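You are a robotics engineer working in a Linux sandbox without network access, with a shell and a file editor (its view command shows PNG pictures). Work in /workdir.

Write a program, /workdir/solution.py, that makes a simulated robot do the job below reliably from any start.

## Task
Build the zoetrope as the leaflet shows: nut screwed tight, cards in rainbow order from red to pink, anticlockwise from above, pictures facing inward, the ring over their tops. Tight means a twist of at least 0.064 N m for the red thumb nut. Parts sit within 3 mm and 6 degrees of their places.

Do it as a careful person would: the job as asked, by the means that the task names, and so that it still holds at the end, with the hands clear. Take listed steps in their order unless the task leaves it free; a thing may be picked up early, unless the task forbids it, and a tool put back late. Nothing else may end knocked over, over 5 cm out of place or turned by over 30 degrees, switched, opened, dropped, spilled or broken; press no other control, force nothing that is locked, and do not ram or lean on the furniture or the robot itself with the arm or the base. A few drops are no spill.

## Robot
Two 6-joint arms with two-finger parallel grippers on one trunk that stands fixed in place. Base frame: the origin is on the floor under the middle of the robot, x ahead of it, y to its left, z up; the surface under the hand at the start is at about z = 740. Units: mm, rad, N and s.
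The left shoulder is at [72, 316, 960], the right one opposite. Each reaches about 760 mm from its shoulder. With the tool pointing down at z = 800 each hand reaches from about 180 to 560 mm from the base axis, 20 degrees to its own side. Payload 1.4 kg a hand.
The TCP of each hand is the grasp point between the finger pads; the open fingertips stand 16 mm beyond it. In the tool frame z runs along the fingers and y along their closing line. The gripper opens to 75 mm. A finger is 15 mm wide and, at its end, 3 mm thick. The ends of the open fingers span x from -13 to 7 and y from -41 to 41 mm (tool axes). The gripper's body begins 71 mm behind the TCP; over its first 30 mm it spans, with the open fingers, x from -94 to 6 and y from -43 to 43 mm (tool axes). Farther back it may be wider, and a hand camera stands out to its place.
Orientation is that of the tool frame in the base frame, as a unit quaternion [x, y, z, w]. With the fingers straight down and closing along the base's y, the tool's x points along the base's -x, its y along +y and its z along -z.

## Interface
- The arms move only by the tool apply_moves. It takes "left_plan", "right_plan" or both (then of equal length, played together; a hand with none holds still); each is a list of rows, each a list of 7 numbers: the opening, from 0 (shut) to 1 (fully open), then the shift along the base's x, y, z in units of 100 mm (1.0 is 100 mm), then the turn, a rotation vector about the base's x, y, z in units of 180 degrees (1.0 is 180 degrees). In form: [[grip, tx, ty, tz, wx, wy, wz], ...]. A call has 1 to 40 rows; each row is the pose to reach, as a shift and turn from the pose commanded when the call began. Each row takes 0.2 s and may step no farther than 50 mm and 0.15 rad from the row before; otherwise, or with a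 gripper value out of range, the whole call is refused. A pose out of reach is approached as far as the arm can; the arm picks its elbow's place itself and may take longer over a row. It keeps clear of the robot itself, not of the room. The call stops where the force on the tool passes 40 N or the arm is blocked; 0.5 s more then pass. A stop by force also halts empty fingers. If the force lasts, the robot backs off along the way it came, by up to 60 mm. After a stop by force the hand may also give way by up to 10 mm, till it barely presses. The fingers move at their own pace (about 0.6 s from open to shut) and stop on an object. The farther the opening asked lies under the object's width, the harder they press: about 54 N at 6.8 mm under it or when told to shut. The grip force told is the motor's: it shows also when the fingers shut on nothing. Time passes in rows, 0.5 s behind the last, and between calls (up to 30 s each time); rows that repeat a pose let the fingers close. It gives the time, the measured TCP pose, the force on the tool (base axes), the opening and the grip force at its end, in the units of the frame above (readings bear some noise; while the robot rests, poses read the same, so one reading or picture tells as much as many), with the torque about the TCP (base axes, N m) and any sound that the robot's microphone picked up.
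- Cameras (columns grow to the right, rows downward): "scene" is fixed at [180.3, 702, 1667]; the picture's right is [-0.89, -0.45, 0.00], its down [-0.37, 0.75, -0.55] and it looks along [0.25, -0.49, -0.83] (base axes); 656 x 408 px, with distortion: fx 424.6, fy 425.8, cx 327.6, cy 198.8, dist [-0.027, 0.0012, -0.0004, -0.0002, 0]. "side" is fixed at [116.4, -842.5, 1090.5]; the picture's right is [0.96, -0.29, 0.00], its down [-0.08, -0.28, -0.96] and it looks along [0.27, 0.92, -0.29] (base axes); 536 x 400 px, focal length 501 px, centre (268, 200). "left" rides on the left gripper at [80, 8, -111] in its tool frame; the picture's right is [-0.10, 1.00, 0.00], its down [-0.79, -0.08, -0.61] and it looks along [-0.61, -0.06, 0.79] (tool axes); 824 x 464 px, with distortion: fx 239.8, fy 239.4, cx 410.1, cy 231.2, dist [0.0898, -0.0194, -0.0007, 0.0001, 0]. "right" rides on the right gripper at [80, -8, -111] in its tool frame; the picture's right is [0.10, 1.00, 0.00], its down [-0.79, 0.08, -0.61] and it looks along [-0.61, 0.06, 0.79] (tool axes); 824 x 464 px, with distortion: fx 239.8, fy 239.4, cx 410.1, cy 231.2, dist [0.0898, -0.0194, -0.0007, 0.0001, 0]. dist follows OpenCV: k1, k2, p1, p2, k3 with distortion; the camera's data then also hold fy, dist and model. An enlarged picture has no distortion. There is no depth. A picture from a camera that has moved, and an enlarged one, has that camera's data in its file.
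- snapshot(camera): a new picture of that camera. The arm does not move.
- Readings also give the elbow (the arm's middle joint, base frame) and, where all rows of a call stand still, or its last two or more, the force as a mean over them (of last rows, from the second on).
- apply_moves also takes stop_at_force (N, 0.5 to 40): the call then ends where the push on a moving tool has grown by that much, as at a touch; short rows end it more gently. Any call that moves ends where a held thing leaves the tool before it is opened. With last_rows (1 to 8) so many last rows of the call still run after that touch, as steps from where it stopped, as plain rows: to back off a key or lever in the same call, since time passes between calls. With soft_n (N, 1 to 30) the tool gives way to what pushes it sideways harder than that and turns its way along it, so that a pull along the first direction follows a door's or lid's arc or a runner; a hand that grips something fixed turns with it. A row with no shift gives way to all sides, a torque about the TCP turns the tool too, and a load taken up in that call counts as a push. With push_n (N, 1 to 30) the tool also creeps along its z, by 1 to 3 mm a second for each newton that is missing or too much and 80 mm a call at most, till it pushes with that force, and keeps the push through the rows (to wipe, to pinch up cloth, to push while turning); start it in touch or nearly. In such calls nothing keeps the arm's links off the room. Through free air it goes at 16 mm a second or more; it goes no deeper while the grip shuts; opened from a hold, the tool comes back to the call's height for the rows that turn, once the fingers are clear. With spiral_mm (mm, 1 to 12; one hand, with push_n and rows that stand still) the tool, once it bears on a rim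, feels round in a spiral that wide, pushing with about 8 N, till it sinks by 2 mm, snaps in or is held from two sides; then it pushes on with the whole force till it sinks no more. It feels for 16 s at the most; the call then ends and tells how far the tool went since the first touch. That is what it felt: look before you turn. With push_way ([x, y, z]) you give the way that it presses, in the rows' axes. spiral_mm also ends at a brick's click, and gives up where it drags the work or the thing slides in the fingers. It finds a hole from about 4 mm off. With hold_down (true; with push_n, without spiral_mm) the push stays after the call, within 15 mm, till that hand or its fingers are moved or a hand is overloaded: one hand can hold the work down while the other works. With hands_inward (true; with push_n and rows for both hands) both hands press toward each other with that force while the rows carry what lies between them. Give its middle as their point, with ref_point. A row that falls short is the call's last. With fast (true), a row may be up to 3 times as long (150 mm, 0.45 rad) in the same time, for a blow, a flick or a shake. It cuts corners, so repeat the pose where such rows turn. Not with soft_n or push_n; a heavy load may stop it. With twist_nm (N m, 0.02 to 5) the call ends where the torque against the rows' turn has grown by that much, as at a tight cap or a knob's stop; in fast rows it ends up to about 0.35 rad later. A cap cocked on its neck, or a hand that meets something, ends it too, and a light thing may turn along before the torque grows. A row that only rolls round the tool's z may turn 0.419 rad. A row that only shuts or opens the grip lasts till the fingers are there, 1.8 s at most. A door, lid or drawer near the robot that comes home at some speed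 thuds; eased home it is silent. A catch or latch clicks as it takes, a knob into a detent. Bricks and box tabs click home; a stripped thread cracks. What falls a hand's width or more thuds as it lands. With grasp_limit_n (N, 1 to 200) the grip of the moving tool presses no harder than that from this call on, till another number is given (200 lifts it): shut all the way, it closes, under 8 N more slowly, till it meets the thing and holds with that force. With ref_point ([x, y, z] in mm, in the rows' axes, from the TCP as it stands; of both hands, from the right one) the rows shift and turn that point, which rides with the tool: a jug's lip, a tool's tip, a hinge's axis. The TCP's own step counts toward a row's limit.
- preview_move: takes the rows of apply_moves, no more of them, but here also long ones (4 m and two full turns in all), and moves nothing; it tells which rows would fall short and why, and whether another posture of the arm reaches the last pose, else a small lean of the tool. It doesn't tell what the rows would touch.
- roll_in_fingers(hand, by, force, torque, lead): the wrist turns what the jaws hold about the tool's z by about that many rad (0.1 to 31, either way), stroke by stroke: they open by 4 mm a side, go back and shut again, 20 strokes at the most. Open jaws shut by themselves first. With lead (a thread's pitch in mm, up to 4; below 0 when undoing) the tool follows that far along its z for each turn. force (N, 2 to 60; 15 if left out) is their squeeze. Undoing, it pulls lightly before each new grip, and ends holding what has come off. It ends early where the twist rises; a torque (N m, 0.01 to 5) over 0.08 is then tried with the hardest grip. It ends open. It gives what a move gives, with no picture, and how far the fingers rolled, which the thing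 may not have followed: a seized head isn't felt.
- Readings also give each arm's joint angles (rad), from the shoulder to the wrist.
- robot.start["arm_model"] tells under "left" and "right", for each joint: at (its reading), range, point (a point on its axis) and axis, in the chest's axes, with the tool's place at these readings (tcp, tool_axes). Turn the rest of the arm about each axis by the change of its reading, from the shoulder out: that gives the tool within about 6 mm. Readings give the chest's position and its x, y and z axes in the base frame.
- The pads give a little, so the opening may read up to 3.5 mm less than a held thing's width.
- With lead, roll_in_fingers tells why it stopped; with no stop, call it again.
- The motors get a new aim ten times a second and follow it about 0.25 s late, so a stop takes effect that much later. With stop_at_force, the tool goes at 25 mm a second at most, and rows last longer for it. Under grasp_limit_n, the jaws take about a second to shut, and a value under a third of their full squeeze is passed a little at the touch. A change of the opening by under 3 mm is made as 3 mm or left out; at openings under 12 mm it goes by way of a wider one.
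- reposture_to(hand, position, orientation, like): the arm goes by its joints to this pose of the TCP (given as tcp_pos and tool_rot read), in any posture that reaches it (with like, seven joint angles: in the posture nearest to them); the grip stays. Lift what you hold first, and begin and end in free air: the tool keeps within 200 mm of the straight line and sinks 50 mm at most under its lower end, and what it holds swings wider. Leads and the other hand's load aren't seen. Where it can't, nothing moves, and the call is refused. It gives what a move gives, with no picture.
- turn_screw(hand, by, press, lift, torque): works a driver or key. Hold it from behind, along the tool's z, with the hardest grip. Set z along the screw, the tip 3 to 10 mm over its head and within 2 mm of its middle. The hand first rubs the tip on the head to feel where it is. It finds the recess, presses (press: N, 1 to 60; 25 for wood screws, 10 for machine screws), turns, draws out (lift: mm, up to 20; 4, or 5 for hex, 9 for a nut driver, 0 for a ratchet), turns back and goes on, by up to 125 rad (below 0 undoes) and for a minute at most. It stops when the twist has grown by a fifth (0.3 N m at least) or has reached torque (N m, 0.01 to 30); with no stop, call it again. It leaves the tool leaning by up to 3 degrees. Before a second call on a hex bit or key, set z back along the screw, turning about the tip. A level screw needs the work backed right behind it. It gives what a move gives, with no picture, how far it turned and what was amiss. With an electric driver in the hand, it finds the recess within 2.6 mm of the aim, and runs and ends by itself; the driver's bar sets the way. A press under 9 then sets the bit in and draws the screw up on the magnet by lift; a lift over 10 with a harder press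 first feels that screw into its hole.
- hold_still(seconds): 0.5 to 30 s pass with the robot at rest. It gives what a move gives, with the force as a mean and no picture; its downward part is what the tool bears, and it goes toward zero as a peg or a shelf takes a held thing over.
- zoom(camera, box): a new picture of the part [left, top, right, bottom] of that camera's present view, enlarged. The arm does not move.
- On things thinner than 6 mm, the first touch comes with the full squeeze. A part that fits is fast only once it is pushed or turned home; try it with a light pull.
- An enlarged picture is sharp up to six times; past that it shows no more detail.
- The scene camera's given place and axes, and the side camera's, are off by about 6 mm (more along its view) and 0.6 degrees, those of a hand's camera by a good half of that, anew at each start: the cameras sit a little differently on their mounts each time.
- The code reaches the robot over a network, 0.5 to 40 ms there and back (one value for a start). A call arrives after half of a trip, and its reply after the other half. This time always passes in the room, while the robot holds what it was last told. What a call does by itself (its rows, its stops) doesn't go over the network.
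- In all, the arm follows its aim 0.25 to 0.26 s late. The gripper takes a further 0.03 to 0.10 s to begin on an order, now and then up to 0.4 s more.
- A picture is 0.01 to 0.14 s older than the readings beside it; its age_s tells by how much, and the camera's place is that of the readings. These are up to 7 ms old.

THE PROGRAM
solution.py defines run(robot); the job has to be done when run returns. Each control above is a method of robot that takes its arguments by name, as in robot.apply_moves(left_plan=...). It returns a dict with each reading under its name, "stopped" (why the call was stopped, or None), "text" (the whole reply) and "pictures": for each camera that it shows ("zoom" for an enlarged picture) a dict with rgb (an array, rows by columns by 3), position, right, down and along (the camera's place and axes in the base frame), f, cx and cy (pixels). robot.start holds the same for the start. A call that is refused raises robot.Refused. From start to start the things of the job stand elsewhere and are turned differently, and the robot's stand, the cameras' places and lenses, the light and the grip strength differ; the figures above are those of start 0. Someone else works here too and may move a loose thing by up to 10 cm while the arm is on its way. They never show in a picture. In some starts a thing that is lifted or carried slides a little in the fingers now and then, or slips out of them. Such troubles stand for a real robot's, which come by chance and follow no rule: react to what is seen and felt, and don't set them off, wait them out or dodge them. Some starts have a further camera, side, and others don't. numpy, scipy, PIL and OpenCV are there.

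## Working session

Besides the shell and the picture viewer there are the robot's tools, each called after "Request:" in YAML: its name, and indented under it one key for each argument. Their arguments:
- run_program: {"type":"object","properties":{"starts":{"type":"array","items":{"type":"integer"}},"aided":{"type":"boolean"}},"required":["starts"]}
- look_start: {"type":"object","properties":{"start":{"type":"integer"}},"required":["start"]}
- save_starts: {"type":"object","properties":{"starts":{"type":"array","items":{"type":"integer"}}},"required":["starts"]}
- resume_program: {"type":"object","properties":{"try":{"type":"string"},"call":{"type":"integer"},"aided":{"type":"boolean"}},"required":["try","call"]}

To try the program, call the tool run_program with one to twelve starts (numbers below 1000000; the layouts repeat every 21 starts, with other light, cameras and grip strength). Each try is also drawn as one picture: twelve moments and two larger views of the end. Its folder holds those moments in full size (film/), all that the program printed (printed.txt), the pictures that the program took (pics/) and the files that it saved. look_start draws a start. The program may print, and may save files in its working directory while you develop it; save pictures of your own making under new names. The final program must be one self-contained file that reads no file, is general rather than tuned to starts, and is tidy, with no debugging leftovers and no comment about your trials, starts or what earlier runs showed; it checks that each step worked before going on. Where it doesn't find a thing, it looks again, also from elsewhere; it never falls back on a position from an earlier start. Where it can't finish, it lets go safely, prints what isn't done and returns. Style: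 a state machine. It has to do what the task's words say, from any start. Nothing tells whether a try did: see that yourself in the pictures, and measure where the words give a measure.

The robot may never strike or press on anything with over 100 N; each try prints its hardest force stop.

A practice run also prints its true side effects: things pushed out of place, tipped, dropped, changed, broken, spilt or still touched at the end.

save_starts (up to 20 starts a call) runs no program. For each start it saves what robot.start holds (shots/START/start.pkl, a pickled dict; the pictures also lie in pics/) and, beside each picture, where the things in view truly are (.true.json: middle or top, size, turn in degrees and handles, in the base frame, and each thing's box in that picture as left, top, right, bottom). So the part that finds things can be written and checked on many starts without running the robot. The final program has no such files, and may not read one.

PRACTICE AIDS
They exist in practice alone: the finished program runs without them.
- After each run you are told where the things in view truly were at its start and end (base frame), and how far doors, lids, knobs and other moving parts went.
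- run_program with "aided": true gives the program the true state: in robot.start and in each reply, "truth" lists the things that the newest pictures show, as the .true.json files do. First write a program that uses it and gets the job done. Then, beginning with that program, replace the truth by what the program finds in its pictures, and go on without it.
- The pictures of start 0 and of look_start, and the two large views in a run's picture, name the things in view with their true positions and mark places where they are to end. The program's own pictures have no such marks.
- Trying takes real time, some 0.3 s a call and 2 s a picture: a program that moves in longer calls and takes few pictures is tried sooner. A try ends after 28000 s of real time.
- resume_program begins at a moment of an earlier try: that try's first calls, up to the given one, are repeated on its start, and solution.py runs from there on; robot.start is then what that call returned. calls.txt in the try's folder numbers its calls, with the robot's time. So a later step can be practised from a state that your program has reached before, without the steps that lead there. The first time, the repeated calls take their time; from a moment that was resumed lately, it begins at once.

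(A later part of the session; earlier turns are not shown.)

```bash
cd /workdir && cat src/00_head.py src/10_arm.py
```

```text
"""Builds the zoetrope of the leaflet with two soft arms and their hand cameras.

The program surveys the table, calibrates both arms on what it sees, and then runs a
state machine through the leaflet's steps. Every pick and every fit is aimed by a
close look and checked afterwards. Units are mm, rad and N, in the base frame.
"""
import functools
import itertools
import math

import cv2
import numpy as np
from scipy.optimize import linear_sum_assignment
from scipy.spatial import ConvexHull

DEG = math.pi / 180
TABLE = 740.0
UP = np.array([0.0, 0.0, 1.0])


class Trouble(Exception):
    """A step did not work out."""


# ---------------------------------------------------------------- rigid motions

def turn(vector):
    """Rotation matrix of a rotation vector."""
    return cv2.Rodrigues(np.array(vector, float))[0]


def turn_vector(matrix):
    """Rotation vector of a rotation matrix."""
    axis = np.array([matrix[2, 1] - matrix[1, 2], matrix[0, 2] - matrix[2, 0],
                     matrix[1, 0] - matrix[0, 1]]) / 2
    sine, cosine = np.linalg.norm(axis), (np.trace(matrix) - 1) / 2
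    if sine < 1e-4 and cosine < 0:
        return cv2.Rodrigues(np.array(matrix))[0].ravel()
    return axis * (math.atan2(sine, cosine) / sine) if sine > 1e-12 else axis


def frame(position=(0, 0, 0), rotation=None):
    """4 x 4 pose from a position and a rotation matrix."""
    pose = np.eye(4)
    pose[:3, 3] = position
    if rotation is not None:
        pose[:3, :3] = rotation
    return pose


def upright(x, y, z=TABLE, yaw=0.0):
    return frame((x, y, z), turn((0, 0, yaw)))


def inverse(pose):
    return np.linalg.inv(pose)


def carry(pose, points):
    """Points given in a frame, as seen from outside it."""
    return np.asarray(points, float) @ pose[:3, :3].T + pose[:3, 3]


def shifted(pose, shift):
    return frame(shift) @ pose


def raised(pose, height):
    return shifted(pose, height * UP)


def nudge(step):
    """Pose of a small motion given as shift and rotation vector."""
    return frame(step[:3], turn(step[3:6]))


def into_frame(pose):
    """Matrix that turns a small motion of a frame into one of a frame at `pose` within it."""
    rotation, skew = pose[:3, :3].T, np.cross(np.eye(3), pose[:3, 3])
    return np.block([[rotation, -rotation @ skew], [np.zeros((3, 3)), rotation]])


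def difference(start, end):
    """Shift and rotation vector from one pose to another, in the outer axes."""
    return np.r_[end[:3, 3] - start[:3, 3], turn_vector(end[:3, :3] @ start[:3, :3].T)]


def blend(start, end, share):
    step = difference(start, end) * share
    return frame(start[:3, 3] + step[:3], turn(step[3:]) @ start[:3, :3])


def heading(vector):
    return math.atan2(vector[1], vector[0])


def wrap(angle, period=2 * math.pi):
    return (angle + period / 2) % period - period / 2


def apart(a, b):
    """Level distance between two points."""
    return math.hypot(a[0] - b[0], a[1] - b[1])


def lean(pose):
    """Angle between a frame's z and the vertical."""
    return math.acos(min(1.0, pose[2, 2]))


def level(pose, z=None):
    """The upright pose nearest to another."""
    return upright(*pose[:2, 3], pose[2, 3] if z is None else z, heading(pose[:3, 0]))


def tool_axes(facing, tilt=0.0, roll=0.0):
    """Fingers down with the camera looking along `facing`, tips tilted that way, then rolled."""
    return turn((0, 0, facing)) @ turn((0, -tilt, 0)) @ turn((0, 0, roll)) @ np.diag([-1.0, 1, -1])


# ---------------------------------------------------------------- the hand's shape

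TIP = 16.0
PAD_X = -1.0
FULL_OPENING = 75.0


class Hull:
    """A convex solid that tells how far points are outside it."""

    def __init__(self, corners):
        self.corners = np.array(corners, float)
        self.planes = np.unique(ConvexHull(self.corners).equations.round(4), axis=0)

    def distance(self, points):
        return (points @ self.planes[:, :-1].T + self.planes[:, -1]).max(-1)

    def hides(self, eye, points, margin):
        """Which points are behind the solid, grown by a margin, for an eye outside it."""
        start, end = (p @ self.planes[:, :-1].T + self.planes[:, -1] - margin for p in (eye, points))
        crossing = start / (start - end + 1e-9)
        enters = np.where(start > 0, np.where(end < 0, crossing, 1), 0).max(-1)
        return enters < np.where((start <= 0) & (end > 0), crossing, 1).min(-1)


def box_corners(*spans):
    return np.array(list(itertools.product(*spans)), float)


def finger_corners(opening):
    """Corner sets of the tips and roots of both fingers, in the tool frame."""
    sections = [(TIP, -7.1, 2.9), (-11.2, -30.0, 7.8), (-58.0, -70.0, 28.0)]
    levels = [box_corners((back, 5.5), (opening / 2, opening / 2 + thick), (z,))
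              for z, back, thick in sections]
    return [np.vstack(levels[i:i + 2]) * (1, side, 1) for side in (-1, 1) for i in (0, 1)]


def body_corners(opening):
    wide = max(45.0, opening / 2 + 30)
    return box_corners((-94, 7), (-wide, wide), (-101, -57))


@functools.lru_cache(maxsize=None)
def hand_solids(opening):
    """The hand as convex solids: fingers, body, wrist, camera and its bar."""
    rest = [box_corners((-90, 0), (-45, 45), (-260, -100)),
            box_corners((62, 108), (-24, 24), (-140, -96)),
            box_corners((0, 70), (-14, 14), (-130, -108))]
    return [Hull(c) for c in finger_corners(opening) + [body_corners(opening)] + rest]


# ---------------------------------------------------------------- one arm

JOINTS = [0, 1, 3, 4, 5, 6]
LEAST_ELBOW = 0.5
# Spread of the calibration terms: joint zeros, mount shift and turn, sag, camera turn, tool shift.
FAULT_SPREAD = np.r_[[2 * DEG] * 6, [8.0] * 3, [1 * DEG] * 3, [0.5 * DEG] * 3,
                     [0.35 * DEG] * 3, [1.0] * 3]
USUAL_SAG = np.array([0.2, 0.6, 0.5]) * DEG
JOINT_STIFFNESS = np.array([80, 80, 80, 10, 10, 10]) * 1000.0


def quaternion_matrix(quaternion):
    x, y, z, w = np.array(quaternion, float) / np.linalg.norm(quaternion)
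    skew = np.array([[0, -z, y], [z, 0, -x], [-y, x, 0]])
    return np.eye(3) + 2 * w * skew + 2 * skew @ skew


def nearest_rotation(matrix):
    u, _, vt = np.linalg.svd(np.array(matrix, float))
    return u @ vt


class Arm:
    """Kinematics, calibration, motion and camera of one arm.

    `chain` gives poses as the robot reads them, `tool` where the fingers truly are.
    """

    def __init__(self, robot, name):
        self.robot, self.name = robot, name
        model, chest = robot.start["arm_model"][name], np.array(robot.start["chest position"])
        self.zero = np.array(model["at"])[JOINTS]
        self.limits = np.array(model["range"])[JOINTS] + (0.03, -0.03)
        self.limits[2, 0] = LEAST_ELBOW
        self.pivots = np.array(model["point"])[JOINTS] + chest
        self.axes = np.array(model["axis"])[JOINTS]
        self.axes /= np.linalg.norm(self.axes, axis=1)[:, None]
        self.home = frame(model["tcp"] + chest, nearest_rotation(model["tool_axes"]).T)
        self.base = self.pivots[0]
        self.side = math.copysign(1, self.base[1])
        self.faults = np.zeros(len(FAULT_SPREAD))
        self.read(robot.start)
        self.aim, self.grip = self.joints.copy(), self.opening
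        self.lens = Picture(robot.start["pictures"][name])
        self.mount = inverse(self.chain(self.joints)[0]) @ self.lens.read_pose
        self.camera_shift = np.zeros(3)
        self.load, self.hold, self.way_out, self.parked = None, None, None, False
        self.table_tone = np.array([0.1, 0.24, 4.9])

    # -- kinematics

    def chain(self, joints):
        """Tool pose, joint axes and joint points of the ideal arm."""
        pose, axes, pivots = np.eye(4), [], []
        for axis, pivot, angle in zip(self.axes, self.pivots, joints - self.zero):
            axes.append(pose[:3, :3] @ axis)
            pivots.append(carry(pose, pivot))
            rotation = turn(axis * angle)
            pose = pose @ frame(pivot - rotation @ pivot, rotation)
        return pose @ self.home, np.array(axes), np.array(pivots)

    def tool(self, joints, faults=None):
        """True tool pose at these joint readings."""
        faults = self.faults if faults is None else faults
        pivots = self.chain(joints)[2]
        outward = pivots[1, :2] - self.base[:2]
        levers = (pivots[5, :2] - pivots[1:4, :2]) @ outward / np.linalg.norm(outward)
        bent = joints + faults[:6] + np.r_[0, (USUAL_SAG + faults[12:15]) * levers / 400, 0, 0]
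        mounting = frame(self.base) @ nudge(faults[6:12]) @ frame(-self.base)
        return mounting @ self.chain(bent)[0] @ frame(faults[18:21])

    def camera_in_tool(self, faults=None):
        faults = self.faults if faults is None else faults
        return frame(TIP * UP, turn(faults[15:18])) @ shifted(self.mount, self.camera_shift - TIP * UP)

    def solve(self, pose, seed=None, as_read=False):
        """Joint readings that bring the tool to a pose, or None where it is out of reach."""
        joints = self.first_guess(pose) if seed is None else seed.copy()
        weights = np.array([1, 1, 1, 200, 200, 200.0])
        low, high = (-np.inf, np.inf) if as_read else self.limits.T
        last = np.inf
        for count in range(30):
            ideal, axes, pivots = self.chain(joints)
            error = difference(ideal if as_read else self.tool(joints), pose) * weights
            size = np.linalg.norm(error)
            if size < 0.02:
                return joints
            if count > 5 and size > 0.9 * last:
                break
            last = size
            jacobian = np.vstack([np.cross(axes, ideal[:3, 3] - pivots).T, axes.T]) * weights[:, None]
            step = np.linalg.solve(jacobian.T @ jacobian + 9 * np.eye(6), jacobian.T @ error)
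            joints = np.clip(joints + step * min(1, 0.5 / np.abs(step).max()), low, high)
        return joints if as_read else None

    def first_guess(self, pose):
        wrist = carry(pose, (-44, 0, -200))
        joints = np.array([heading(wrist - self.base) * self.axes[0, 2], 0.6, 1.3, 1.0, math.pi / 2, 0])
        ideal, axes, _ = self.chain(joints)
        rest = ideal[:3, :3].T @ pose[:3, :3]
        roll = math.atan2(rest[1, 0] - rest[0, 1], rest[0, 0] + rest[1, 1])
        joints[5] = np.clip(roll * np.sign(axes[5] @ ideal[:3, 2]), -2, 2)
        return joints

    def bearing(self, point):
        return heading(np.asarray(point)[:2] - self.base[:2])

    def distance(self, point):
        return apart(point, self.base)

    def polar(self, bearing, radius, z, tilt=0.0, roll=0.0, swivel=0.0):
        """A tool pose given round the arm's base; `swivel` turns the tilted tool about the vertical."""
        position = (self.base[0] + radius * math.cos(bearing), self.base[1] + radius * math.sin(bearing), z)
        return frame(position, tool_axes(bearing + swivel, tilt, roll))

    # -- readings

    def read(self, reply):
        name = self.name
        pose = frame(reply[name + "_tcp_pos"], quaternion_matrix(reply[name + "_tool_rot"]))
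        self.joints = self.solve(pose, np.array(reply[name + "_joint angles"])[JOINTS], as_read=True)
        self.opening = reply[name + "_opening"]

    @property
    def pose(self):
        return self.tool(self.joints)

    @property
    def aimed(self):
        return self.tool(self.aim)

    # -- motion

    def play(self, path, grip=None, **options):
        """Runs through joint readings, one a row. Tells whether a twist that was asked for stopped it."""
        self.grip = self.grip if grip is None else grip
        for first in range(0, len(path), 40):
            part, origin = path[first:first + 40], self.chain(self.aim)[0]
            steps = [difference(origin, self.chain(joints)[0]) for joints in part]
            rows = [[min(1.0, self.grip / FULL_OPENING), *(s[:3] / 100), *(s[3:] / math.pi)] for s in steps]
            try:
                reply = self.robot.apply_moves(**{self.name + "_plan": np.array(rows).tolist()}, **options)
            except self.robot.Refused as refusal:
                raise Trouble(f"a move of the {self.name} arm was refused: {refusal}") from None
            self.read(reply)
            self.aim = (self.joints if reply["stopped"] else part[-1]).copy()
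            if reply["stopped"] and "twist_nm" in options:
                return True
            if reply["stopped"]:
                raise Trouble(f"the {self.name} arm was stopped: {reply['stopped']}")
        return False

    def paced(self, start, along, count):
        """At least `count` rows along a path from share 0 to 1, eased at both ends."""
        count = max(1, math.ceil(count))
        while True:
            times = np.arange(1, count + 1) / count
            path = [along(t - 0.3 * math.sin(2 * math.pi * t) / (2 * math.pi)) for t in times]
            poses = [self.chain(joints)[0] for joints in [start] + path]
            steps = np.array([difference(a, b) for a, b in zip(poses, poses[1:])])
            if np.linalg.norm(steps[:, :3], axis=1).max() < 48 and np.linalg.norm(steps[:, 3:], axis=1).max() < 0.145:
                return path
            if count > 200:
                raise Trouble(f"the {self.name} arm has no smooth way")
            count = math.ceil(count * 1.2)

    def following(self, poses, seed=None):
        """Joint readings for tool poses that lie close to each other."""
        path = [self.aim if seed is None else seed]
        for pose in poses:
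            path.append(self.solve(pose, path[-1]))
            if path[-1] is None:
                raise Trouble(f"the {self.name} arm cannot reach along its way")
        return path[1:]

    def line(self, goal, pace):
        """Rows of a straight move from the aimed pose; `pace` is in mm a row."""
        start, step = self.aimed, difference(self.aimed, goal)
        count = 1.3 * max(np.linalg.norm(step[:3]) / pace, np.linalg.norm(step[3:]) / min(0.12, pace / 100))
        return self.paced(self.aim, lambda share: self.following([blend(start, goal, share)])[0], count)

    def move(self, goal, pace=12.0, grip=None):
        self.play(self.line(goal, pace), grip)

    def move_by(self, shift, pace=8.0, grip=None):
        self.move(shifted(self.aimed, shift), pace, grip)

    def steer(self, goal, pace=8.0):
        """Moves so that the tool itself, which trails its aim, comes to a pose."""
        step, aimed = difference(self.pose, goal), self.aimed
        self.move(frame(aimed[:3, 3] + step[:3], turn(step[3:]) @ aimed[:3, :3]), pace)

    def settle(self, goal, within=0.8):
        for _ in range(3):
            step = difference(self.pose, goal)
            if np.linalg.norm(step[:3]) < within and np.linalg.norm(step[3:]) < within * DEG:
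                return
            self.steer(goal)

    def swivel(self, axis, in_tool, start, end, pace, grip=None, **options):
        """Turns about the z of a frame, which lies at `in_tool` in the tool; `pace` is in rad a row."""
        angles = np.linspace(start, end, math.ceil(abs(end - start) / pace) + 1)
        poses = [axis @ upright(0, 0, 0, angle) @ inverse(in_tool) for angle in angles]
        approach = self.line(poses[0], 8.0)
        return self.play(approach + self.following(poses[1:], approach[-1]), grip, **options)

    def pressing(self, joints, force):
        """The aim at which the soft joints, held at these readings, press the fingertips on with a force."""
        pose, axes, pivots = self.chain(joints)
        return joints + np.cross(axes, carry(pose, TIP * UP) - pivots) @ force / JOINT_STIFFNESS

    @property
    def held_up(self):
        """How far the tool stands above its aim."""
        return self.pose[2, 3] - self.aimed[2, 3]

    def drawn_in(self, pose, seed=None):
        """Joint readings for a pose, drawn toward the base as far as the reach demands."""
        inward = np.r_[self.base[:2] - pose[:2, 3], 0] / self.distance(pose[:3, 3])
        for pull in range(0, 260, 15):
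            joints = self.solve(shifted(pose, pull * inward), seed)
            if joints is not None:
                return joints
        return self.aim if seed is None else seed

    def above(self, joints, height):
        pose = self.tool(joints)
        return self.drawn_in(raised(pose, height - pose[2, 3]), joints) if height > pose[2, 3] else joints

    def through(self, stations, pace=38.0):
        """Rows from the aimed joint readings by way of others."""
        path = [self.aim]
        for station in stations:
            start = path[-1]
            step = difference(self.chain(start)[0], self.chain(station)[0])
            count = 1.3 * max(np.linalg.norm(step[:3]) / pace, np.linalg.norm(step[3:]) / 0.14)
            if count > 0.01:
                path += self.paced(start, lambda share: start + share * (station - start), count + 1)
        return path[1:]

    def set_grip(self, opening, **options):
        self.play([self.aim], opening, **options)

    # -- camera

    def snapshot(self):
        return self.placed(self.robot.snapshot(camera=self.name)["pictures"][self.name])

    def close_up(self, points):
        """An enlarged picture that holds these points."""
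        seen = carry(inverse(self.pose @ self.camera_in_tool()), points)
        pixels = self.lens.pixels(seen)
        size = np.array([self.lens.width, self.lens.height], float)
        half = size / 2 * np.clip((np.ptp(pixels, axis=0) / size).max(), 1 / 6, 0.8)
        middle = np.clip((pixels.min(0) + pixels.max(0)) / 2, half, size - half)
        box = [int(v) for v in np.r_[middle - half, middle + half].round()]
        return self.placed(self.robot.zoom(camera=self.name, box=box)["pictures"]["zoom"])

    def placed(self, data):
        picture = Picture(data)
        picture.arm, picture.opening = self, self.opening
        picture.joints = self.solve(picture.read_pose @ inverse(self.mount), self.joints, as_read=True)
        picture.locate()
        return picture
```

```bash
cd /workdir && cat src/20_picture.py src/25_shapes.py
```

```text
# ---------------------------------------------------------------- pictures and edges

# Ways in which the colour changes when an outline is crossed outward. Weights that sum
# to zero act on logarithms, so shadows and colour casts do not show in them.
LIGHTER = np.array([1, 1, 1]) / 3
WARMER = np.array([1.0, 0, -1])
LESS_RED = np.array([-1.0, 1, 0])
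WIDEST_VIEW = 1.8


class Picture:
    """A picture from a hand camera, with its lens and its pose."""

    def __init__(self, data):
        self.image = cv2.GaussianBlur(data["rgb"].astype(np.float32), (0, 0), 0.7)
        self.height, self.width = self.image.shape[:2]
        self.read_pose = frame(data["position"], nearest_rotation([data[k] for k in ("right", "down", "along")]).T)
        self.focal = np.array([data["f"], data.get("fy", data["f"])])
        self.centre = np.array([data["cx"], data["cy"]]) - 0.5
        self.distortion = data.get("dist", [0] * 5)

    def locate(self):
        """Works out the true pose and what the hand hides, by the arm's present calibration."""
        in_tool = self.arm.camera_in_tool()
        self.tool = self.arm.tool(self.joints)
        self.pose = self.tool @ in_tool
        self.blind, self.screens = [], []
        for corners in finger_corners(self.opening) + [body_corners(self.opening)]:
            seen = carry(inverse(in_tool), corners)
            self.blind.append(Hull(seen[:, :2] / seen[:, 2:]))

    def screened_by(self, things, subject=None):
        """Leaves out from now on what these things hide. The subject's main body hides nothing."""
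        self.screens = [(solid, inverse(thing.pose) @ self.pose) for thing in things
                        for solid in thing.kind.solids[thing.kind.bodies if thing is subject else 0:]]
        return self

    def pixels(self, seen):
        """Pixel positions of points in the camera's frame."""
        depth = np.maximum(seen[..., 2], 1.0)
        x, y = seen[..., 0] / depth, seen[..., 1] / depth
        k1, k2, p1, p2, k3 = self.distortion
        r2 = x * x + y * y
        capped = np.minimum(r2, WIDEST_VIEW ** 2)
        gain = 1 + capped * (k1 + capped * (k2 + capped * k3))
        bent = [x * gain + 2 * p1 * x * y + p2 * (r2 + 2 * x * x), y * gain + p1 * (r2 + 2 * y * y) + 2 * p2 * x * y]
        return np.stack(bent, -1) * self.focal + self.centre

    def pixel_of(self, point):
        return self.pixels(carry(inverse(self.pose), point))

    def on_table(self, pixel, z=TABLE + 8):
        """The point at a height that shows at a pixel."""
        slopes = np.zeros(2)
        for _ in range(20):
            slopes += (pixel - self.pixels(np.r_[slopes, 1] * 100)) / self.focal * 0.8
        ray = self.pose[:3, :3] @ np.r_[slopes, 1]
        return self.pose[:3, 3] + ray * (z - self.pose[2, 3]) / min(ray[2], -0.05)

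    def shows(self, seen, margin=0.015):
        """Which points in the camera's frame are in the picture and not behind the hand."""
        slopes = seen[..., :2] / np.maximum(seen[..., 2:], 1.0)
        pixels = self.pixels(seen)
        shown = (seen[..., 2] > 20) & (np.linalg.norm(slopes, axis=-1) < WIDEST_VIEW)
        shown &= ((pixels > 3) & (pixels < (self.width - 4, self.height - 4))).all(-1)
        for hull in self.blind if margin is not None else []:
            shown &= hull.distance(slopes) > margin
        for solid, camera in self.screens:
            shown &= ~solid.hides(camera[:3, 3], carry(camera, seen), 1.2)
        return shown

    def sample(self, pixels):
        grid = pixels.reshape(len(pixels), -1, 2).astype(np.float32)
        colours = cv2.remap(self.image, grid, None, cv2.INTER_LINEAR, borderMode=cv2.BORDER_REPLICATE)
        return colours.reshape(*pixels.shape[:-1], 3)

    def colours(self, points):
        """Logarithmic colours at points of the room, and which of them are in view."""
        seen = carry(inverse(self.pose), points)
        return np.log(self.sample(self.pixels(seen)) + 6), self.shows(seen)

    def edge_offsets(self, pixels, normals, change, reach):
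        """Distance to the best edge along each normal, and that edge's strength."""
        places = np.arange(-reach - 1.5, reach + 1.51, 0.5)
        across = pixels[:, None] + places[None, :, None] * normals[:, None]
        along = (normals[:, ::-1] * (1, -1))[:, None]
        profile = sum(self.sample(across + k * along) for k in (-1, 0, 1)) / 3
        if abs(change.sum()) < 1e-6:
            signal = np.log(profile + 10) @ change
        else:
            signal = profile @ change
            signal /= np.abs(signal).max(1, keepdims=True) + 10
        slope, places = (signal[:, 3:] - signal[:, :-3]) / 1.5, (places[3:] + places[:-3]) / 2
        before, peak, after = slope[:, :-2], slope[:, 1:-1], slope[:, 2:]
        strength = np.where((peak >= before) & (peak >= after), peak, 0)
        offsets = places[1:-1] + 0.25 * (before - after) / np.minimum(before - 2 * peak + after, -1e-9)
        best = np.arange(len(pixels)), np.argmax(strength * np.exp(-0.5 * (places[1:-1] / (1.2 * reach)) ** 2), 1)
        return offsets[best], strength[best]


class Outline:
    """Points on an edge of a thing, their tangents, a point on the inner side, and the colour change."""

    def __init__(self, points, tangents, inner, change):
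        self.points, self.change = np.array(points, float), change
        self.tangents = np.broadcast_to(np.array(tangents, float), self.points.shape)
        self.inner = np.broadcast_to(np.array(inner, float), self.points.shape)

    def only(self, keep):
        return Outline(self.points[keep], self.tangents[keep], self.inner[keep], self.change)


def joined(outlines):
    parts = [np.vstack([getattr(o, key) for o in outlines]) for key in ("points", "tangents", "inner")]
    return Outline(*parts, outlines[0].change)


def segment(start, end, count, inner, change, margin=0.1):
    start, end = np.array(start, float), np.array(end, float)
    shares = np.linspace(margin, 1 - margin, count)[:, None] if count > 1 else np.array([[0.5]])
    return Outline(start + shares * (end - start), (end - start) / np.linalg.norm(end - start), inner, change)


def ring_points(radius, z, count, phase=0.0):
    angles = phase + (np.arange(count) + 0.5) * 2 * math.pi / count
    return np.c_[radius * np.cos(angles), radius * np.sin(angles), np.broadcast_to(z, count)]


def circle(radius, z, count, change):
    points = ring_points(radius, z, count)
    return Outline(points, np.cross(UP, points) / radius, (0, 0, z), change)


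def turned(profile, eye, count, change):
    """Contour of a turned shape. Its profile runs up the outside, as corners (radius, z)."""
    profile, parts = np.array(profile, float), []
    spokes = ring_points(1, 0, count, heading(eye))
    runs = np.diff(profile, axis=0)
    normals = [run[1] * spokes - run[0] * UP for run in runs / np.linalg.norm(runs, axis=1)[:, None]]
    for (radius, z), before, after in zip(profile[1:], normals, normals[1:]):
        points = radius * spokes + z * UP
        on_contour = ((eye - points) * before).sum(1) * ((eye - points) * after).sum(1) < 0
        parts.append(Outline(points, np.cross(UP, spokes), points - before - after, change).only(on_contour))
    return joined(parts)


def box_contour(size, eye, counts, change, odd_face=None):
    """Contour of a box that stands on the origin, leaving out a face of another colour."""
    half = np.array(size) / 2
    middle, parts = half * UP, []
    faces = {(axis, side): side * half[axis] * np.eye(3)[axis] for axis in range(3) for side in (-1, 1)}
    shown = [(axis, side) for axis, side in faces
             if side * (eye - middle)[axis] > half[axis] and (axis, side) != odd_face]
    for face, other in itertools.product(shown, faces):
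        if other not in shown and other[0] != face[0]:
            axis = 3 - face[0] - other[0]
            point, run = middle + faces[face] + faces[other], faces[axis, 1]
            parts.append(segment(point - run, point + run, counts[axis], middle + faces[face], change,
                                 0.05 if half[axis] > 5 else 0.35))
    return joined(parts)


class Sighting:
    """Points of one thing, and the lines in one picture on which they were seen."""

    def __init__(self, picture, points, targets, normals, expected=0):
        self.picture, self.expected = picture, expected
        self.points, self.targets, self.normals = points, targets, normals

    @classmethod
    def of_edges(cls, picture, in_camera, outlines, reach, margin=0.015):
        found, expected = [(np.zeros((0, 3)), np.zeros((0, 2)), np.zeros((0, 2)))], 0
        for outline in outlines(inverse(in_camera)[:3, 3]):
            outline = outline.only(picture.shows(carry(in_camera, outline.points), margin))
            if not len(outline.points):
                continue
            expected += len(outline.points)
            pixels, ahead, inner = (picture.pixels(carry(in_camera, p)) for p in (
                outline.points, outline.points + 0.2 * outline.tangents, outline.inner))
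            normals = (ahead - pixels)[:, ::-1] * (1, -1)
            normals /= np.linalg.norm(normals, axis=1)[:, None] + 1e-9
            normals *= np.sign(((pixels - inner) * normals).sum(1))[:, None]
            offsets, strength = picture.edge_offsets(pixels, normals, outline.change, reach)
            keep = strength > 0.018
            found.append((outline.points[keep], (pixels + offsets[:, None] * normals)[keep], normals[keep]))
        return cls(picture, *(np.vstack(part) for part in zip(*found)), expected)

    @classmethod
    def of_middle(cls, picture, pixel):
        return cls(picture, np.array([8 * UP] * 2), np.array([pixel] * 2), np.eye(2))

    def misses(self, in_camera, shift=0.0):
        return ((self.picture.pixels(carry(in_camera, self.points) + shift) - self.targets) * self.normals).sum(1)

    def normal_equations(self, in_camera, tolerance):
        """Robust least squares for a small motion of the thing in its own frame."""
        misses = self.misses(in_camera)
        slopes = np.stack([self.misses(in_camera, 0.05 * in_camera[:3, k]) - misses for k in range(3)], 1) / 0.05
        jacobian = np.c_[slopes, np.cross(self.points, slopes)]
        weights = 1 / (1 + (misses / tolerance) ** 2) ** 2 / (1 + len(misses) / 30) / max(0.4, tolerance / 2) ** 2
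        return jacobian.T @ (jacobian * weights[:, None]), jacobian.T @ (misses * weights)

    def hits(self, in_camera, within):
        return int((np.abs(self.misses(in_camera)) < within).sum())


class Fit:
    """Pose of a thing by its edges, from a guess that is good to `spread` along the thing's axes.

    The edges are sought within `reach` mm of the guess, then of places round it. `share` is
    the part of them that was met.
    """

    def __init__(self, picture, guess, outlines, spread, reach, margin=0.015, camera=None, pivot=(0, 0, 0)):
        in_camera = inverse(picture.pose if camera is None else camera) @ guess
        middle = np.vstack([outline.points for outline in outlines(inverse(in_camera)[:3, 3])]).mean(0)
        scale = picture.focal[0] / np.linalg.norm(carry(in_camera, middle))
        scaled = into_frame(frame(pivot)) / np.array(spread, float)[:, None]
        prior, self.share = scaled.T @ scaled, -1.0
        for start in [np.zeros(3), *ring_points(reach, 0, 8, math.pi / 8)]:
            step = np.r_[start @ in_camera[:3, :3], 0, 0, 0]
            for pixels in np.geomspace(max(3.0, reach * scale * (0.6 if start.any() else 1)), 2.5, 5):
                sighting = Sighting.of_edges(picture, in_camera @ nudge(step), outlines, pixels, margin)
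                for tolerance in (pixels, pixels / 2, pixels / 3):
                    matrix, vector = sighting.normal_equations(in_camera @ nudge(step), tolerance)
                    step = step - np.linalg.solve(matrix + prior, vector + prior @ step)
            share = sighting.hits(in_camera @ nudge(step), max(1.2, 0.3 * scale)) / max(8, sighting.expected)
            if share > self.share + 0.08:
                self.pose, self.step, self.share = guess @ nudge(step), step, share
            if self.share > 0.85:
                break


def finger_outlines(opening):
    """Contour of both fingers as their own camera sees them."""
    parts = []
    for side in (-1, 1):
        def at(x, thick, z):
            return x, side * (opening / 2 + thick), z
        runs = [(at(5.44, 0.6, TIP), at(5.44, 2.2, TIP), 3), (at(5.44, 2.78, TIP), at(5.37, 7.67, -11.2), 10),
                (at(5.37, 7.67, -11.2), at(5.45, 21.73, -45), 8), (at(4.5, 0, TIP), at(-6, 0, 15.9), 5),
                (at(-7.05, 0, 15.87), at(-30.3, 0.52, -12), 10)]
        parts += [segment(a, b, count, at(0, 2, -5), LIGHTER) for a, b, count in runs]
    return lambda eye: [joined(parts)]


# ---------------------------------------------------------------- the parts' shapes
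# Each part's frame has its origin under its middle and z up. A card's picture faces its y.

SLOT_APOTHEM, SLOT_LENGTH, SLOT_WIDTH, SLOT_DEPTH, DISC_TOP = 67.1, 46.6, 3.2, 15.0, 17.9
RACK_SIZE, RACK_SLOTS, RACK_FLOOR = (270.0, 50.0, 18.0), (-99.0, -33.0, 33.0, 99.0), 5.0
CARD_SIZE = (46.0, 2.75, 85.0)
SPINDLE_TIP = 115.0


def stand_outlines(eye):
    return [turned([(0, 0), (60.8, 0), (62, 1.2), (62, 12.4), (60.8, 13.6), (14, 28)], eye, 48, -WARMER)]


def turntable_outlines(eye):
    return [turned([(0, 0), (76, 0), (77, 1), (77, 16.8), (75.9, 17.9), (0, 17.9)], eye, 48, WARMER)]


def slot_pose(index):
    """A slot's mouth in the turntable's frame, turned as its card is to stand."""
    return upright(0, 0, DISC_TOP, index * math.pi / 4) @ upright(SLOT_APOTHEM, 0, 0, math.pi / 2)


def slot_outlines(indices):
    corners = np.array([(-1, -1, 0), (1, -1, 0), (1, 1, 0), (-1, 1, 0)]) * (SLOT_LENGTH / 2, SLOT_WIDTH / 2, 0)
    outline = joined([segment(*carry(slot_pose(index), corners[[i, i - 1]]), (2, 8)[i % 2], slot_pose(index)[:3, 3],
                              LIGHTER, (0.35, 0.04)[i % 2]) for index in indices for i in range(4)])
    return lambda eye: [outline]


def ring_outlines(eye):
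    return [turned([(68, 0), (79, 0), (79.5, 0.5), (79.5, 15), (78.5, 16), (59.5, 16), (58.6, 15.1), (58.6, 0),
                    (68, 0)], eye, 48, LIGHTER)]


def collar_outlines(eye):
    return [turned([(0, 0), (10.1, 0), (10.75, 0.65), (10.75, 11.35), (10.1, 12), (0, 12)], eye, 24, -WARMER)]


def nut_outlines(eye):
    return [turned([(0, 4.7), (13.35, 4.7), (13.35, 12.9), (12.65, 14), (0, 14)], eye, 64, LESS_RED)]


def rack_outlines(eye):
    return [box_contour(RACK_SIZE, eye, (16, 4, 2), -WARMER)]


def card_outlines(change):
    return lambda eye: [box_contour(CARD_SIZE, eye, (10, 3, 16), change, (1, 1))]


def drum(*profile):
    """A convex turned shape, given its corners as (radius, z)."""
    return Hull(np.vstack([ring_points(1.02 * radius, z, 16) for radius, z in profile]))


def block(length, width, height):
    return Hull(box_corners((-length / 2, length / 2), (-width / 2, width / 2), (0, height)))


def hoop(inner, outer, height):
    """A ring as convex pieces."""
    rims = [ring_points(radius, z, 12) for radius in (inner, 1.03 * outer) for z in (0, height)]
    return [Hull([rim[i - k] for rim in rims for k in (0, 1)]) for i in range(12)]


def lathe(*profile):
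    """Points on a turned shape, given its corners as (radius, z)."""
    points = []
    for start, end in zip(profile, profile[1:]):
        for radius, z in np.linspace(start, end, 2 + int(math.dist(start, end) / 8)):
            points.append(ring_points(radius, z, max(6, int(radius))))
    return np.vstack(points)


def slab(length, width, height):
    """Points on the top and the sides of a box that stands on the origin."""
    spans = [np.linspace(low, high, 2 + int((high - low) / 8))
             for low, high in ((-length / 2, length / 2), (-width / 2, width / 2), (0, height))]
    points = box_corners(*spans)
    return points[(np.abs(points) >= np.array([length / 2, width / 2, height]) - 0.01).any(1)]


class Kind:
    """How a kind of thing looks and how it is held.

    The first `bodies` of its solids carry its outlines. The fingers close on `width`,
    with their tips at the height `floor`.
    """

    def __init__(self, material, radii, outlines, surface, solids, width=0.0, floor=0.0, bodies=1):
        self.material, (self.inner, self.outer) = material, radii
        self.outlines, self.surface, self.solids, self.bodies = outlines, surface, solids, bodies
        self.width, self.floor = width, floor
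        self.height = surface[:, 2].max()
        self.corners = np.vstack([solid.corners for solid in solids])


KINDS = {
    "stand": Kind("wood", (0, 62), stand_outlines,
                  lathe((62, 0), (62, 13), (14, 28), (14, 40), (4, 40), (4, SPINDLE_TIP)),
                  [drum((62, 0), (62, 13), (14, 28)), drum((14, 28), (14, 40)), drum((4, 40), (4, SPINDLE_TIP))],
                  8, 75),
    "turntable": Kind("white", (0, 77), turntable_outlines, lathe((77, 0), (77, 18), (16, 18), (16, 40), (4, 40)),
                      [drum((77, 0), (77, 18)), drum((16, 18), (16, 40))], 32, 22),
    "ring": Kind("black", (58, 80), ring_outlines, lathe((58, 0), (58, 16), (80, 16), (80, 0)),
                 hoop(58, 80, 16), 21, 3, bodies=12),
    "collar": Kind("brass", (3, 11), collar_outlines, lathe((11, 0), (11, 12), (4, 12)),
                   [drum((11, 0), (11, 12))], 22, 3),
    "nut": Kind("red", (0, 14), nut_outlines, lathe((9, 0), (14, 4), (14, 14), (3, 14)),
                [drum((9, 0), (14, 4), (14, 14))], 28, 4),
    "rack": Kind("wood", (0, 137), rack_outlines, slab(*RACK_SIZE), [block(*RACK_SIZE)]),
    "card": Kind(None, (0, 23), None, slab(*CARD_SIZE), [block(*CARD_SIZE)], 3, 65),
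}


class Thing:
    """A thing and its pose. The things of one `group` stand on each other and move as one."""

    def __init__(self, name, pose):
        self.name, self.kind, self.pose = name, KINDS[name], pose
        self.label, self.colour, self.group = name, None, [self]

    @property
    def place(self):
        return self.pose[:3, 3]

    @property
    def resting(self):
        """Its pose, set upright on the table."""
        return level(self.pose, TABLE)

    @property
    def surface(self):
        return carry(self.pose, self.kind.surface)

    def move_to(self, pose):
        motion = pose @ inverse(self.pose)
        for member in self.group:
            member.pose = motion @ member.pose

    def leave(self):
        self.group.remove(self)
        self.group = [self]

    def join(self, other, pose):
        """Comes to stand on another thing, at a pose in that one's frame."""
        self.leave()
        self.pose, self.group = other.pose @ pose, other.group
        self.group.append(self)
```

```bash
cd /workdir && cat src/30_chart.py src/40_calibration.py
```

```text
# ---------------------------------------------------------------- finding things by colour

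CELL = 3.0
GRID = np.stack(np.broadcast_arrays(np.arange(240, 830, CELL)[:, None], np.arange(-560, 800, CELL), TABLE + 8), -1)
# From logarithms of red, green and blue to a tone: red over green, green over blue, brightness.
TO_TONE = np.array([[1, -1, 0], [0, 1, -1], [1 / 3, 1 / 3, 1 / 3]]).T
# Tones of the materials against the table's: lower and upper bounds.
MATERIALS = {
    "table": ((-0.05, -0.09, -0.8), (0.06, 0.09, 0.5)),
    "wood": ((0.14, 0.10, -0.8), (0.42, 0.48, 0.6)),
    "brass": ((0.04, 0.42, -1.6), (0.42, 2.5, 0.6)),
    "red": ((0.55, -0.6, -1.6), (2.5, 0.2, 0.5)),
    "white": ((-0.2, -0.36, -0.6), (-0.05, -0.13, 0.9)),
    "black": ((-0.25, -0.55, -3.0), (0.02, -0.12, -0.65)),
}


def table_tone(tones, start):
    """The commonest tone near a first guess."""
    centre = np.array(start[:2])
    for width in (0.15, 0.1, 0.06, 0.04, 0.03):
        weights = np.exp(-0.5 * ((tones[:, :2] - centre) ** 2).sum(1) / width ** 2) + 1e-12
        centre = weights @ tones[:, :2] / weights.sum()
    return np.r_[centre, np.percentile(tones[weights >= 0.5 * weights.max(), 2], 60)]


def is_made_of(material, tones):
    low, high = MATERIALS[material]
    return ((tones > low) & (tones < high)).all(-1)


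def annulus(inner, outer):
    span = np.arange(-math.ceil(outer / CELL), math.ceil(outer / CELL) + 1) * CELL
    radii = np.hypot(span[:, None], span)
    return ((radii >= inner) & (radii <= outer)).astype(np.float32)


def peaks(score, least, spacing):
    """Places and heights of the highest separate peaks."""
    score, found = score.copy(), []
    while score.max() > least and len(found) < 6:
        place = GRID[np.unravel_index(score.argmax(), score.shape)]
        distances = np.linalg.norm(GRID - place, axis=-1)
        top = (distances < spacing / 2) & (score > 0.92 * score.max())
        found.append((GRID[top].mean(0), float(score.max())))
        score[distances < spacing] = 0
    return found


class Chart:
    """A picture laid flat on the table, sorted by material."""

    def __init__(self, picture, height=0.0):
        colours, self.shown = picture.colours(GRID + height * UP)
        self.tones = colours @ TO_TONE
        middle = self.shown & (GRID[..., 0] > 320) & (GRID[..., 0] < 640)
        rays = picture.pose[:3, 3] - GRID
        self.steepness = (rays[..., 2] / np.linalg.norm(rays, axis=-1)) ** 4
        if middle.sum() > 300:
            picture.arm.table_tone = table_tone(self.tones[middle][::3], picture.arm.table_tone)
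        self.tones -= picture.arm.table_tone

    def share(self, material, kernel):
        """The material's share under a kernel, and how much of the kernel is in view."""
        kernel = kernel / kernel.sum()
        matter = (is_made_of(material, self.tones) & self.shown).astype(np.float32)
        total, seen = (cv2.filter2D(m, -1, kernel, borderType=cv2.BORDER_CONSTANT)
                       for m in (matter, self.shown.astype(np.float32)))
        return total / np.maximum(seen, 0.05), seen

    def find(self, kind, least, bare=True):
        """Where a round thing lies, on the bare table or among others."""
        material, inner, outer = kind.material, kind.inner, kind.outer
        inside, seen = self.share(material, annulus(inner, outer))
        around, around_seen = self.share("table", annulus(outer + 12, outer + 24))
        beyond = self.share(material, annulus(outer + 2, outer + 14))[0]
        score = (inside - beyond) * (np.clip(around / 0.6, 0, 1) ** 2 if bare else 1)
        score *= np.clip(seen / 0.7, 0, 1) * np.clip(around_seen / 0.5, 0, 1)
        return peaks(score, least, max(24.0, 1.5 * outer))


# ---------------------------------------------------------------- telling the cards apart

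# The cards in rainbow order, with their tones against white.
RAINBOW = {"red": (1.1, 0.13), "orange": (0.64, 1.07), "yellow": (0.21, 1.3), "green": (-0.59, 0.68),
           "teal": (-0.87, 0.0), "blue": (-0.3, -0.55), "purple": (0.5, -0.75), "pink": (0.5, -0.2)}
WHITE = np.array([-0.1, -0.22])
FACE = box_corners(np.arange(-15, 16, 3), (0,), np.arange(21, 80, 2))


def read_face(card, pictures, things):
    """A card's tone, and a number that is above zero if its picture faces its y."""
    readings, weights = [np.zeros(3)], [1e-9]
    for picture in pictures:
        colours, shown = picture.screened_by(things, card).colours(carry(card.pose, FACE))
        if shown.mean() > 0.9:
            eye = carry(inverse(card.pose), picture.pose[:3, 3]) - FACE.mean(0)
            tones = (colours[shown] @ TO_TONE - picture.arm.table_tone)[:, :2] - WHITE
            strength = np.linalg.norm(tones, axis=1)
            pictured = np.median(strength) < 0.55 * np.percentile(strength, 96)
            side = np.sign(eye[1]) * (1 if pictured else -1)
            readings.append(np.r_[tones[strength >= np.percentile(strength, 93)].mean(0), side])
            weights.append((1e5 * abs(eye[1]) / np.linalg.norm(eye) ** 3) ** 3)
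    reading = np.average(readings, 0, weights)
    return reading[:2], reading[2]


def name_cards(cards, pictures, things):
    """Gives each card its colour and turns its frame to its picture."""
    tones, sides = zip(*(read_face(card, pictures, things) for card in cards))
    misses = np.linalg.norm(np.array(tones)[:, None] - np.array(list(RAINBOW.values())), axis=-1)
    for index, choice in zip(*linear_sum_assignment(misses ** 2)):
        card, colour = cards[index], list(RAINBOW)[choice]
        if misses[index, choice] > 0.6 * np.linalg.norm(RAINBOW[colour]) or abs(sides[index]) < 0.3:
            raise Trouble(f"the {colour} card is not clearly seen")
        card.colour, card.label = colour, colour + " card"
        card.pose = card.pose @ upright(0, 0, 0, 0 if sides[index] > 0 else math.pi)


def card_change(colour):
    """How the colour changes from a card to the pale things behind it."""
    change = np.linalg.solve(TO_TONE.T, np.r_[np.array([0.1, 0.15]) - RAINBOW[colour], 0])
    return 1.2 * change / np.linalg.norm(change)
# ---------------------------------------------------------------- calibration

# How far a single view may stray from the calibrated arm.
VIEW_SPREAD = np.r_[[0.7] * 3, [0.15 * DEG] * 3]
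ROUND_PARTS = {"stand": 1, "turntable": 1, "ring": 1, "nut": 1, "collar": 2}


class Adjustment:
    """Fits both arms' faults and the things' places on the table to many pictures at once."""

    def __init__(self, arms, pictures):
        self.arms, self.pictures = arms, pictures
        self.strays = np.zeros((len(pictures), 6))
        self.slopes = [self.fault_slopes(picture) for picture in pictures]

    @staticmethod
    def camera(picture, faults=None):
        return picture.arm.tool(picture.joints, faults) @ picture.arm.camera_in_tool(faults)

    def fault_slopes(self, picture):
        back, size = inverse(self.camera(picture)), FAULT_SPREAD * 0.01
        moved = [back @ self.camera(picture, picture.arm.faults + change) for change in np.diag(size)]
        return np.array([difference(np.eye(4), pose) for pose in moved]).T / size

    def relocate(self):
        for picture, stray in zip(self.pictures, self.strays):
            picture.locate()
            picture.pose = picture.pose @ nudge(stray)

    def improve(self, things, sightings, tolerance):
        """One step of robust least squares on sightings given as (picture, thing, sighting)."""
        count = len(FAULT_SPREAD)
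        spread = np.r_[np.tile(FAULT_SPREAD, 2), np.tile(VIEW_SPREAD, len(self.pictures)),
                       np.ravel([(100, 100, 0.1 if thing.name == "rack" else 1e-4) for thing in things])]
        state = np.r_[self.arms[0].faults, self.arms[1].faults, self.strays.ravel(), np.zeros(3 * len(things))]
        matrix, vector = np.diag(1 / spread ** 2), state / spread ** 2
        first_thing = 2 * count + self.strays.size
        for view, index, sighting in sightings:
            picture = self.pictures[view]
            in_camera = inverse(picture.pose) @ things[index].pose
            a, b = sighting.normal_equations(in_camera, tolerance)
            by_camera = -into_frame(in_camera)
            slopes = np.c_[by_camera @ self.slopes[view], by_camera, np.eye(6)[:, [0, 1, 5]]]
            terms = np.r_[self.arms.index(picture.arm) * count + np.arange(count),
                          2 * count + 6 * view + np.arange(6), first_thing + 3 * index + np.arange(3)]
            matrix[np.ix_(terms, terms)] += slopes.T @ a @ slopes
            vector[terms] += slopes.T @ b
        state = state - np.linalg.solve(matrix, vector)
        self.arms[0].faults, self.arms[1].faults = state[:count], state[count:2 * count]
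        self.strays = state[2 * count:first_thing].reshape(-1, 6)
        for thing, (x, y, yaw) in zip(things, state[first_thing:].reshape(-1, 3)):
            thing.pose = thing.pose @ upright(x, y, 0, yaw)
        self.relocate()

    def fit_edges(self, things, reaches):
        """Tells, for each thing, how many of its edge points were met."""
        for reach in reaches:
            sightings = []
            for (view, picture), (index, thing) in itertools.product(enumerate(self.pictures), enumerate(things)):
                sighting = Sighting.of_edges(picture, inverse(picture.pose) @ thing.pose, thing.kind.outlines, reach)
                if len(sighting.points) >= max(6, 0.4 * sighting.expected):
                    sightings.append((view, index, sighting))
            for tolerance in (reach / 1.5, reach / 3):
                self.improve(things, sightings, tolerance)
        hits = np.zeros(len(things))
        for view, index, sighting in sightings:
            hits[index] += sighting.hits(inverse(self.pictures[view].pose) @ things[index].pose, 1.0)
        return hits


def clusters(spots, radius):
    """Middles and weights of the groups among (place, score) pairs, the best first."""
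    spots, groups = list(spots), []
    while spots:
        places, weights = np.array([p for p, _ in spots]), np.array([s for _, s in spots]) ** 3
        near = np.linalg.norm(places[:, None] - places, axis=-1) < radius
        members = near[np.argmax(near @ weights)]
        groups.append((np.average(places[members], 0, weights[members]), weights[members].sum()))
        spots = [spot for spot, taken in zip(spots, members) if not taken]
    return groups


def find_racks(charts, stand):
    """The long wooden bars."""
    weights = [chart.shown * chart.steepness for chart in charts]
    votes = [is_made_of("wood", chart.tones) * 1.0 - is_made_of("table", chart.tones) for chart in charts]
    evidence = (sum(w * v for w, v in zip(weights, votes)) / (sum(weights) + 0.05)).astype(np.float32)
    evidence[np.linalg.norm(GRID - stand.place, axis=-1) < 75] = -1
    span = np.arange(-54, 55) * CELL
    angles, scores = np.arange(0, 180, 3) * DEG, []
    for angle in angles:
        along = np.abs(span[:, None] * math.cos(angle) + span * math.sin(angle))
        across = np.abs(span * math.cos(angle) - span[:, None] * math.sin(angle))
        inside, rim = (along < 135) & (across < 25), (along < 155) & (across < 40)
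        kernel = (inside * 2.0 - rim) / inside.sum()
        scores.append(cv2.filter2D(evidence, -1, kernel.astype(np.float32), borderType=cv2.BORDER_CONSTANT))
    best, turned = np.max(scores, 0), np.argmax(scores, 0)
    racks = []
    while len(racks) < 2 and best.max() > 0.5:
        index = np.unravel_index(best.argmax(), best.shape)
        racks.append(Thing("rack", upright(*GRID[index][:2], TABLE, angles[turned[index]])))
        local = np.abs(carry(inverse(racks[-1].pose), GRID))
        best[(local[..., 0] < 220) & (local[..., 1] < 50)] = 0
    return racks


def calibrate(arms, pictures):
    """Calibrates both arms on the things that the pictures show, and returns those things."""
    adjustment = Adjustment(arms, pictures)
    charts = [Chart(picture) for picture in pictures]
    things, sightings = [], []
    for name in ("stand", "turntable", "ring", "nut"):
        spots = [(view, *spot) for view, chart in enumerate(charts) for spot in chart.find(KINDS[name], 0.4)[:1]]
        for middle, _ in clusters([spot[1:] for spot in spots], 90)[:1]:
            sightings += [(view, len(things), Sighting.of_middle(pictures[view], pictures[view].pixel_of(place)))
                          for view, place, _ in spots if apart(place, middle) < 130]
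            things.append(Thing(name, upright(*middle[:2])))
    for tolerance in (40, 25, 15, 10, 7, 5, 4):
        adjustment.improve(things, sightings, tolerance)
    adjustment.fit_edges(things, (14, 9, 6))
    charts, things = [Chart(picture) for picture in pictures], []
    for name, count in ROUND_PARTS.items():
        spots = [spot for chart in charts for spot in chart.find(KINDS[name], 0.55)]
        things += [Thing(name, upright(*middle[:2])) for middle, _ in clusters(spots, 20)[:count]]
    if things and things[0].name == "stand":
        things += find_racks(charts, things[0])
    hits = adjustment.fit_edges(things, (8, 5, 3, 2))
    return [thing for thing, count in zip(things, hits) if count >= 12]


def calibrate_fingers(arm, picture):
    """Finds where the camera sits against the fingers."""
    fit = Fit(picture, np.eye(4), finger_outlines(picture.opening), [3.0] * 3 + [1e-4] * 3, 6, None,
              arm.camera_in_tool())
    if fit.share > 0.4:
        arm.camera_shift = arm.camera_shift - fit.pose[:3, 3]
    return fit.share > 0.4
```

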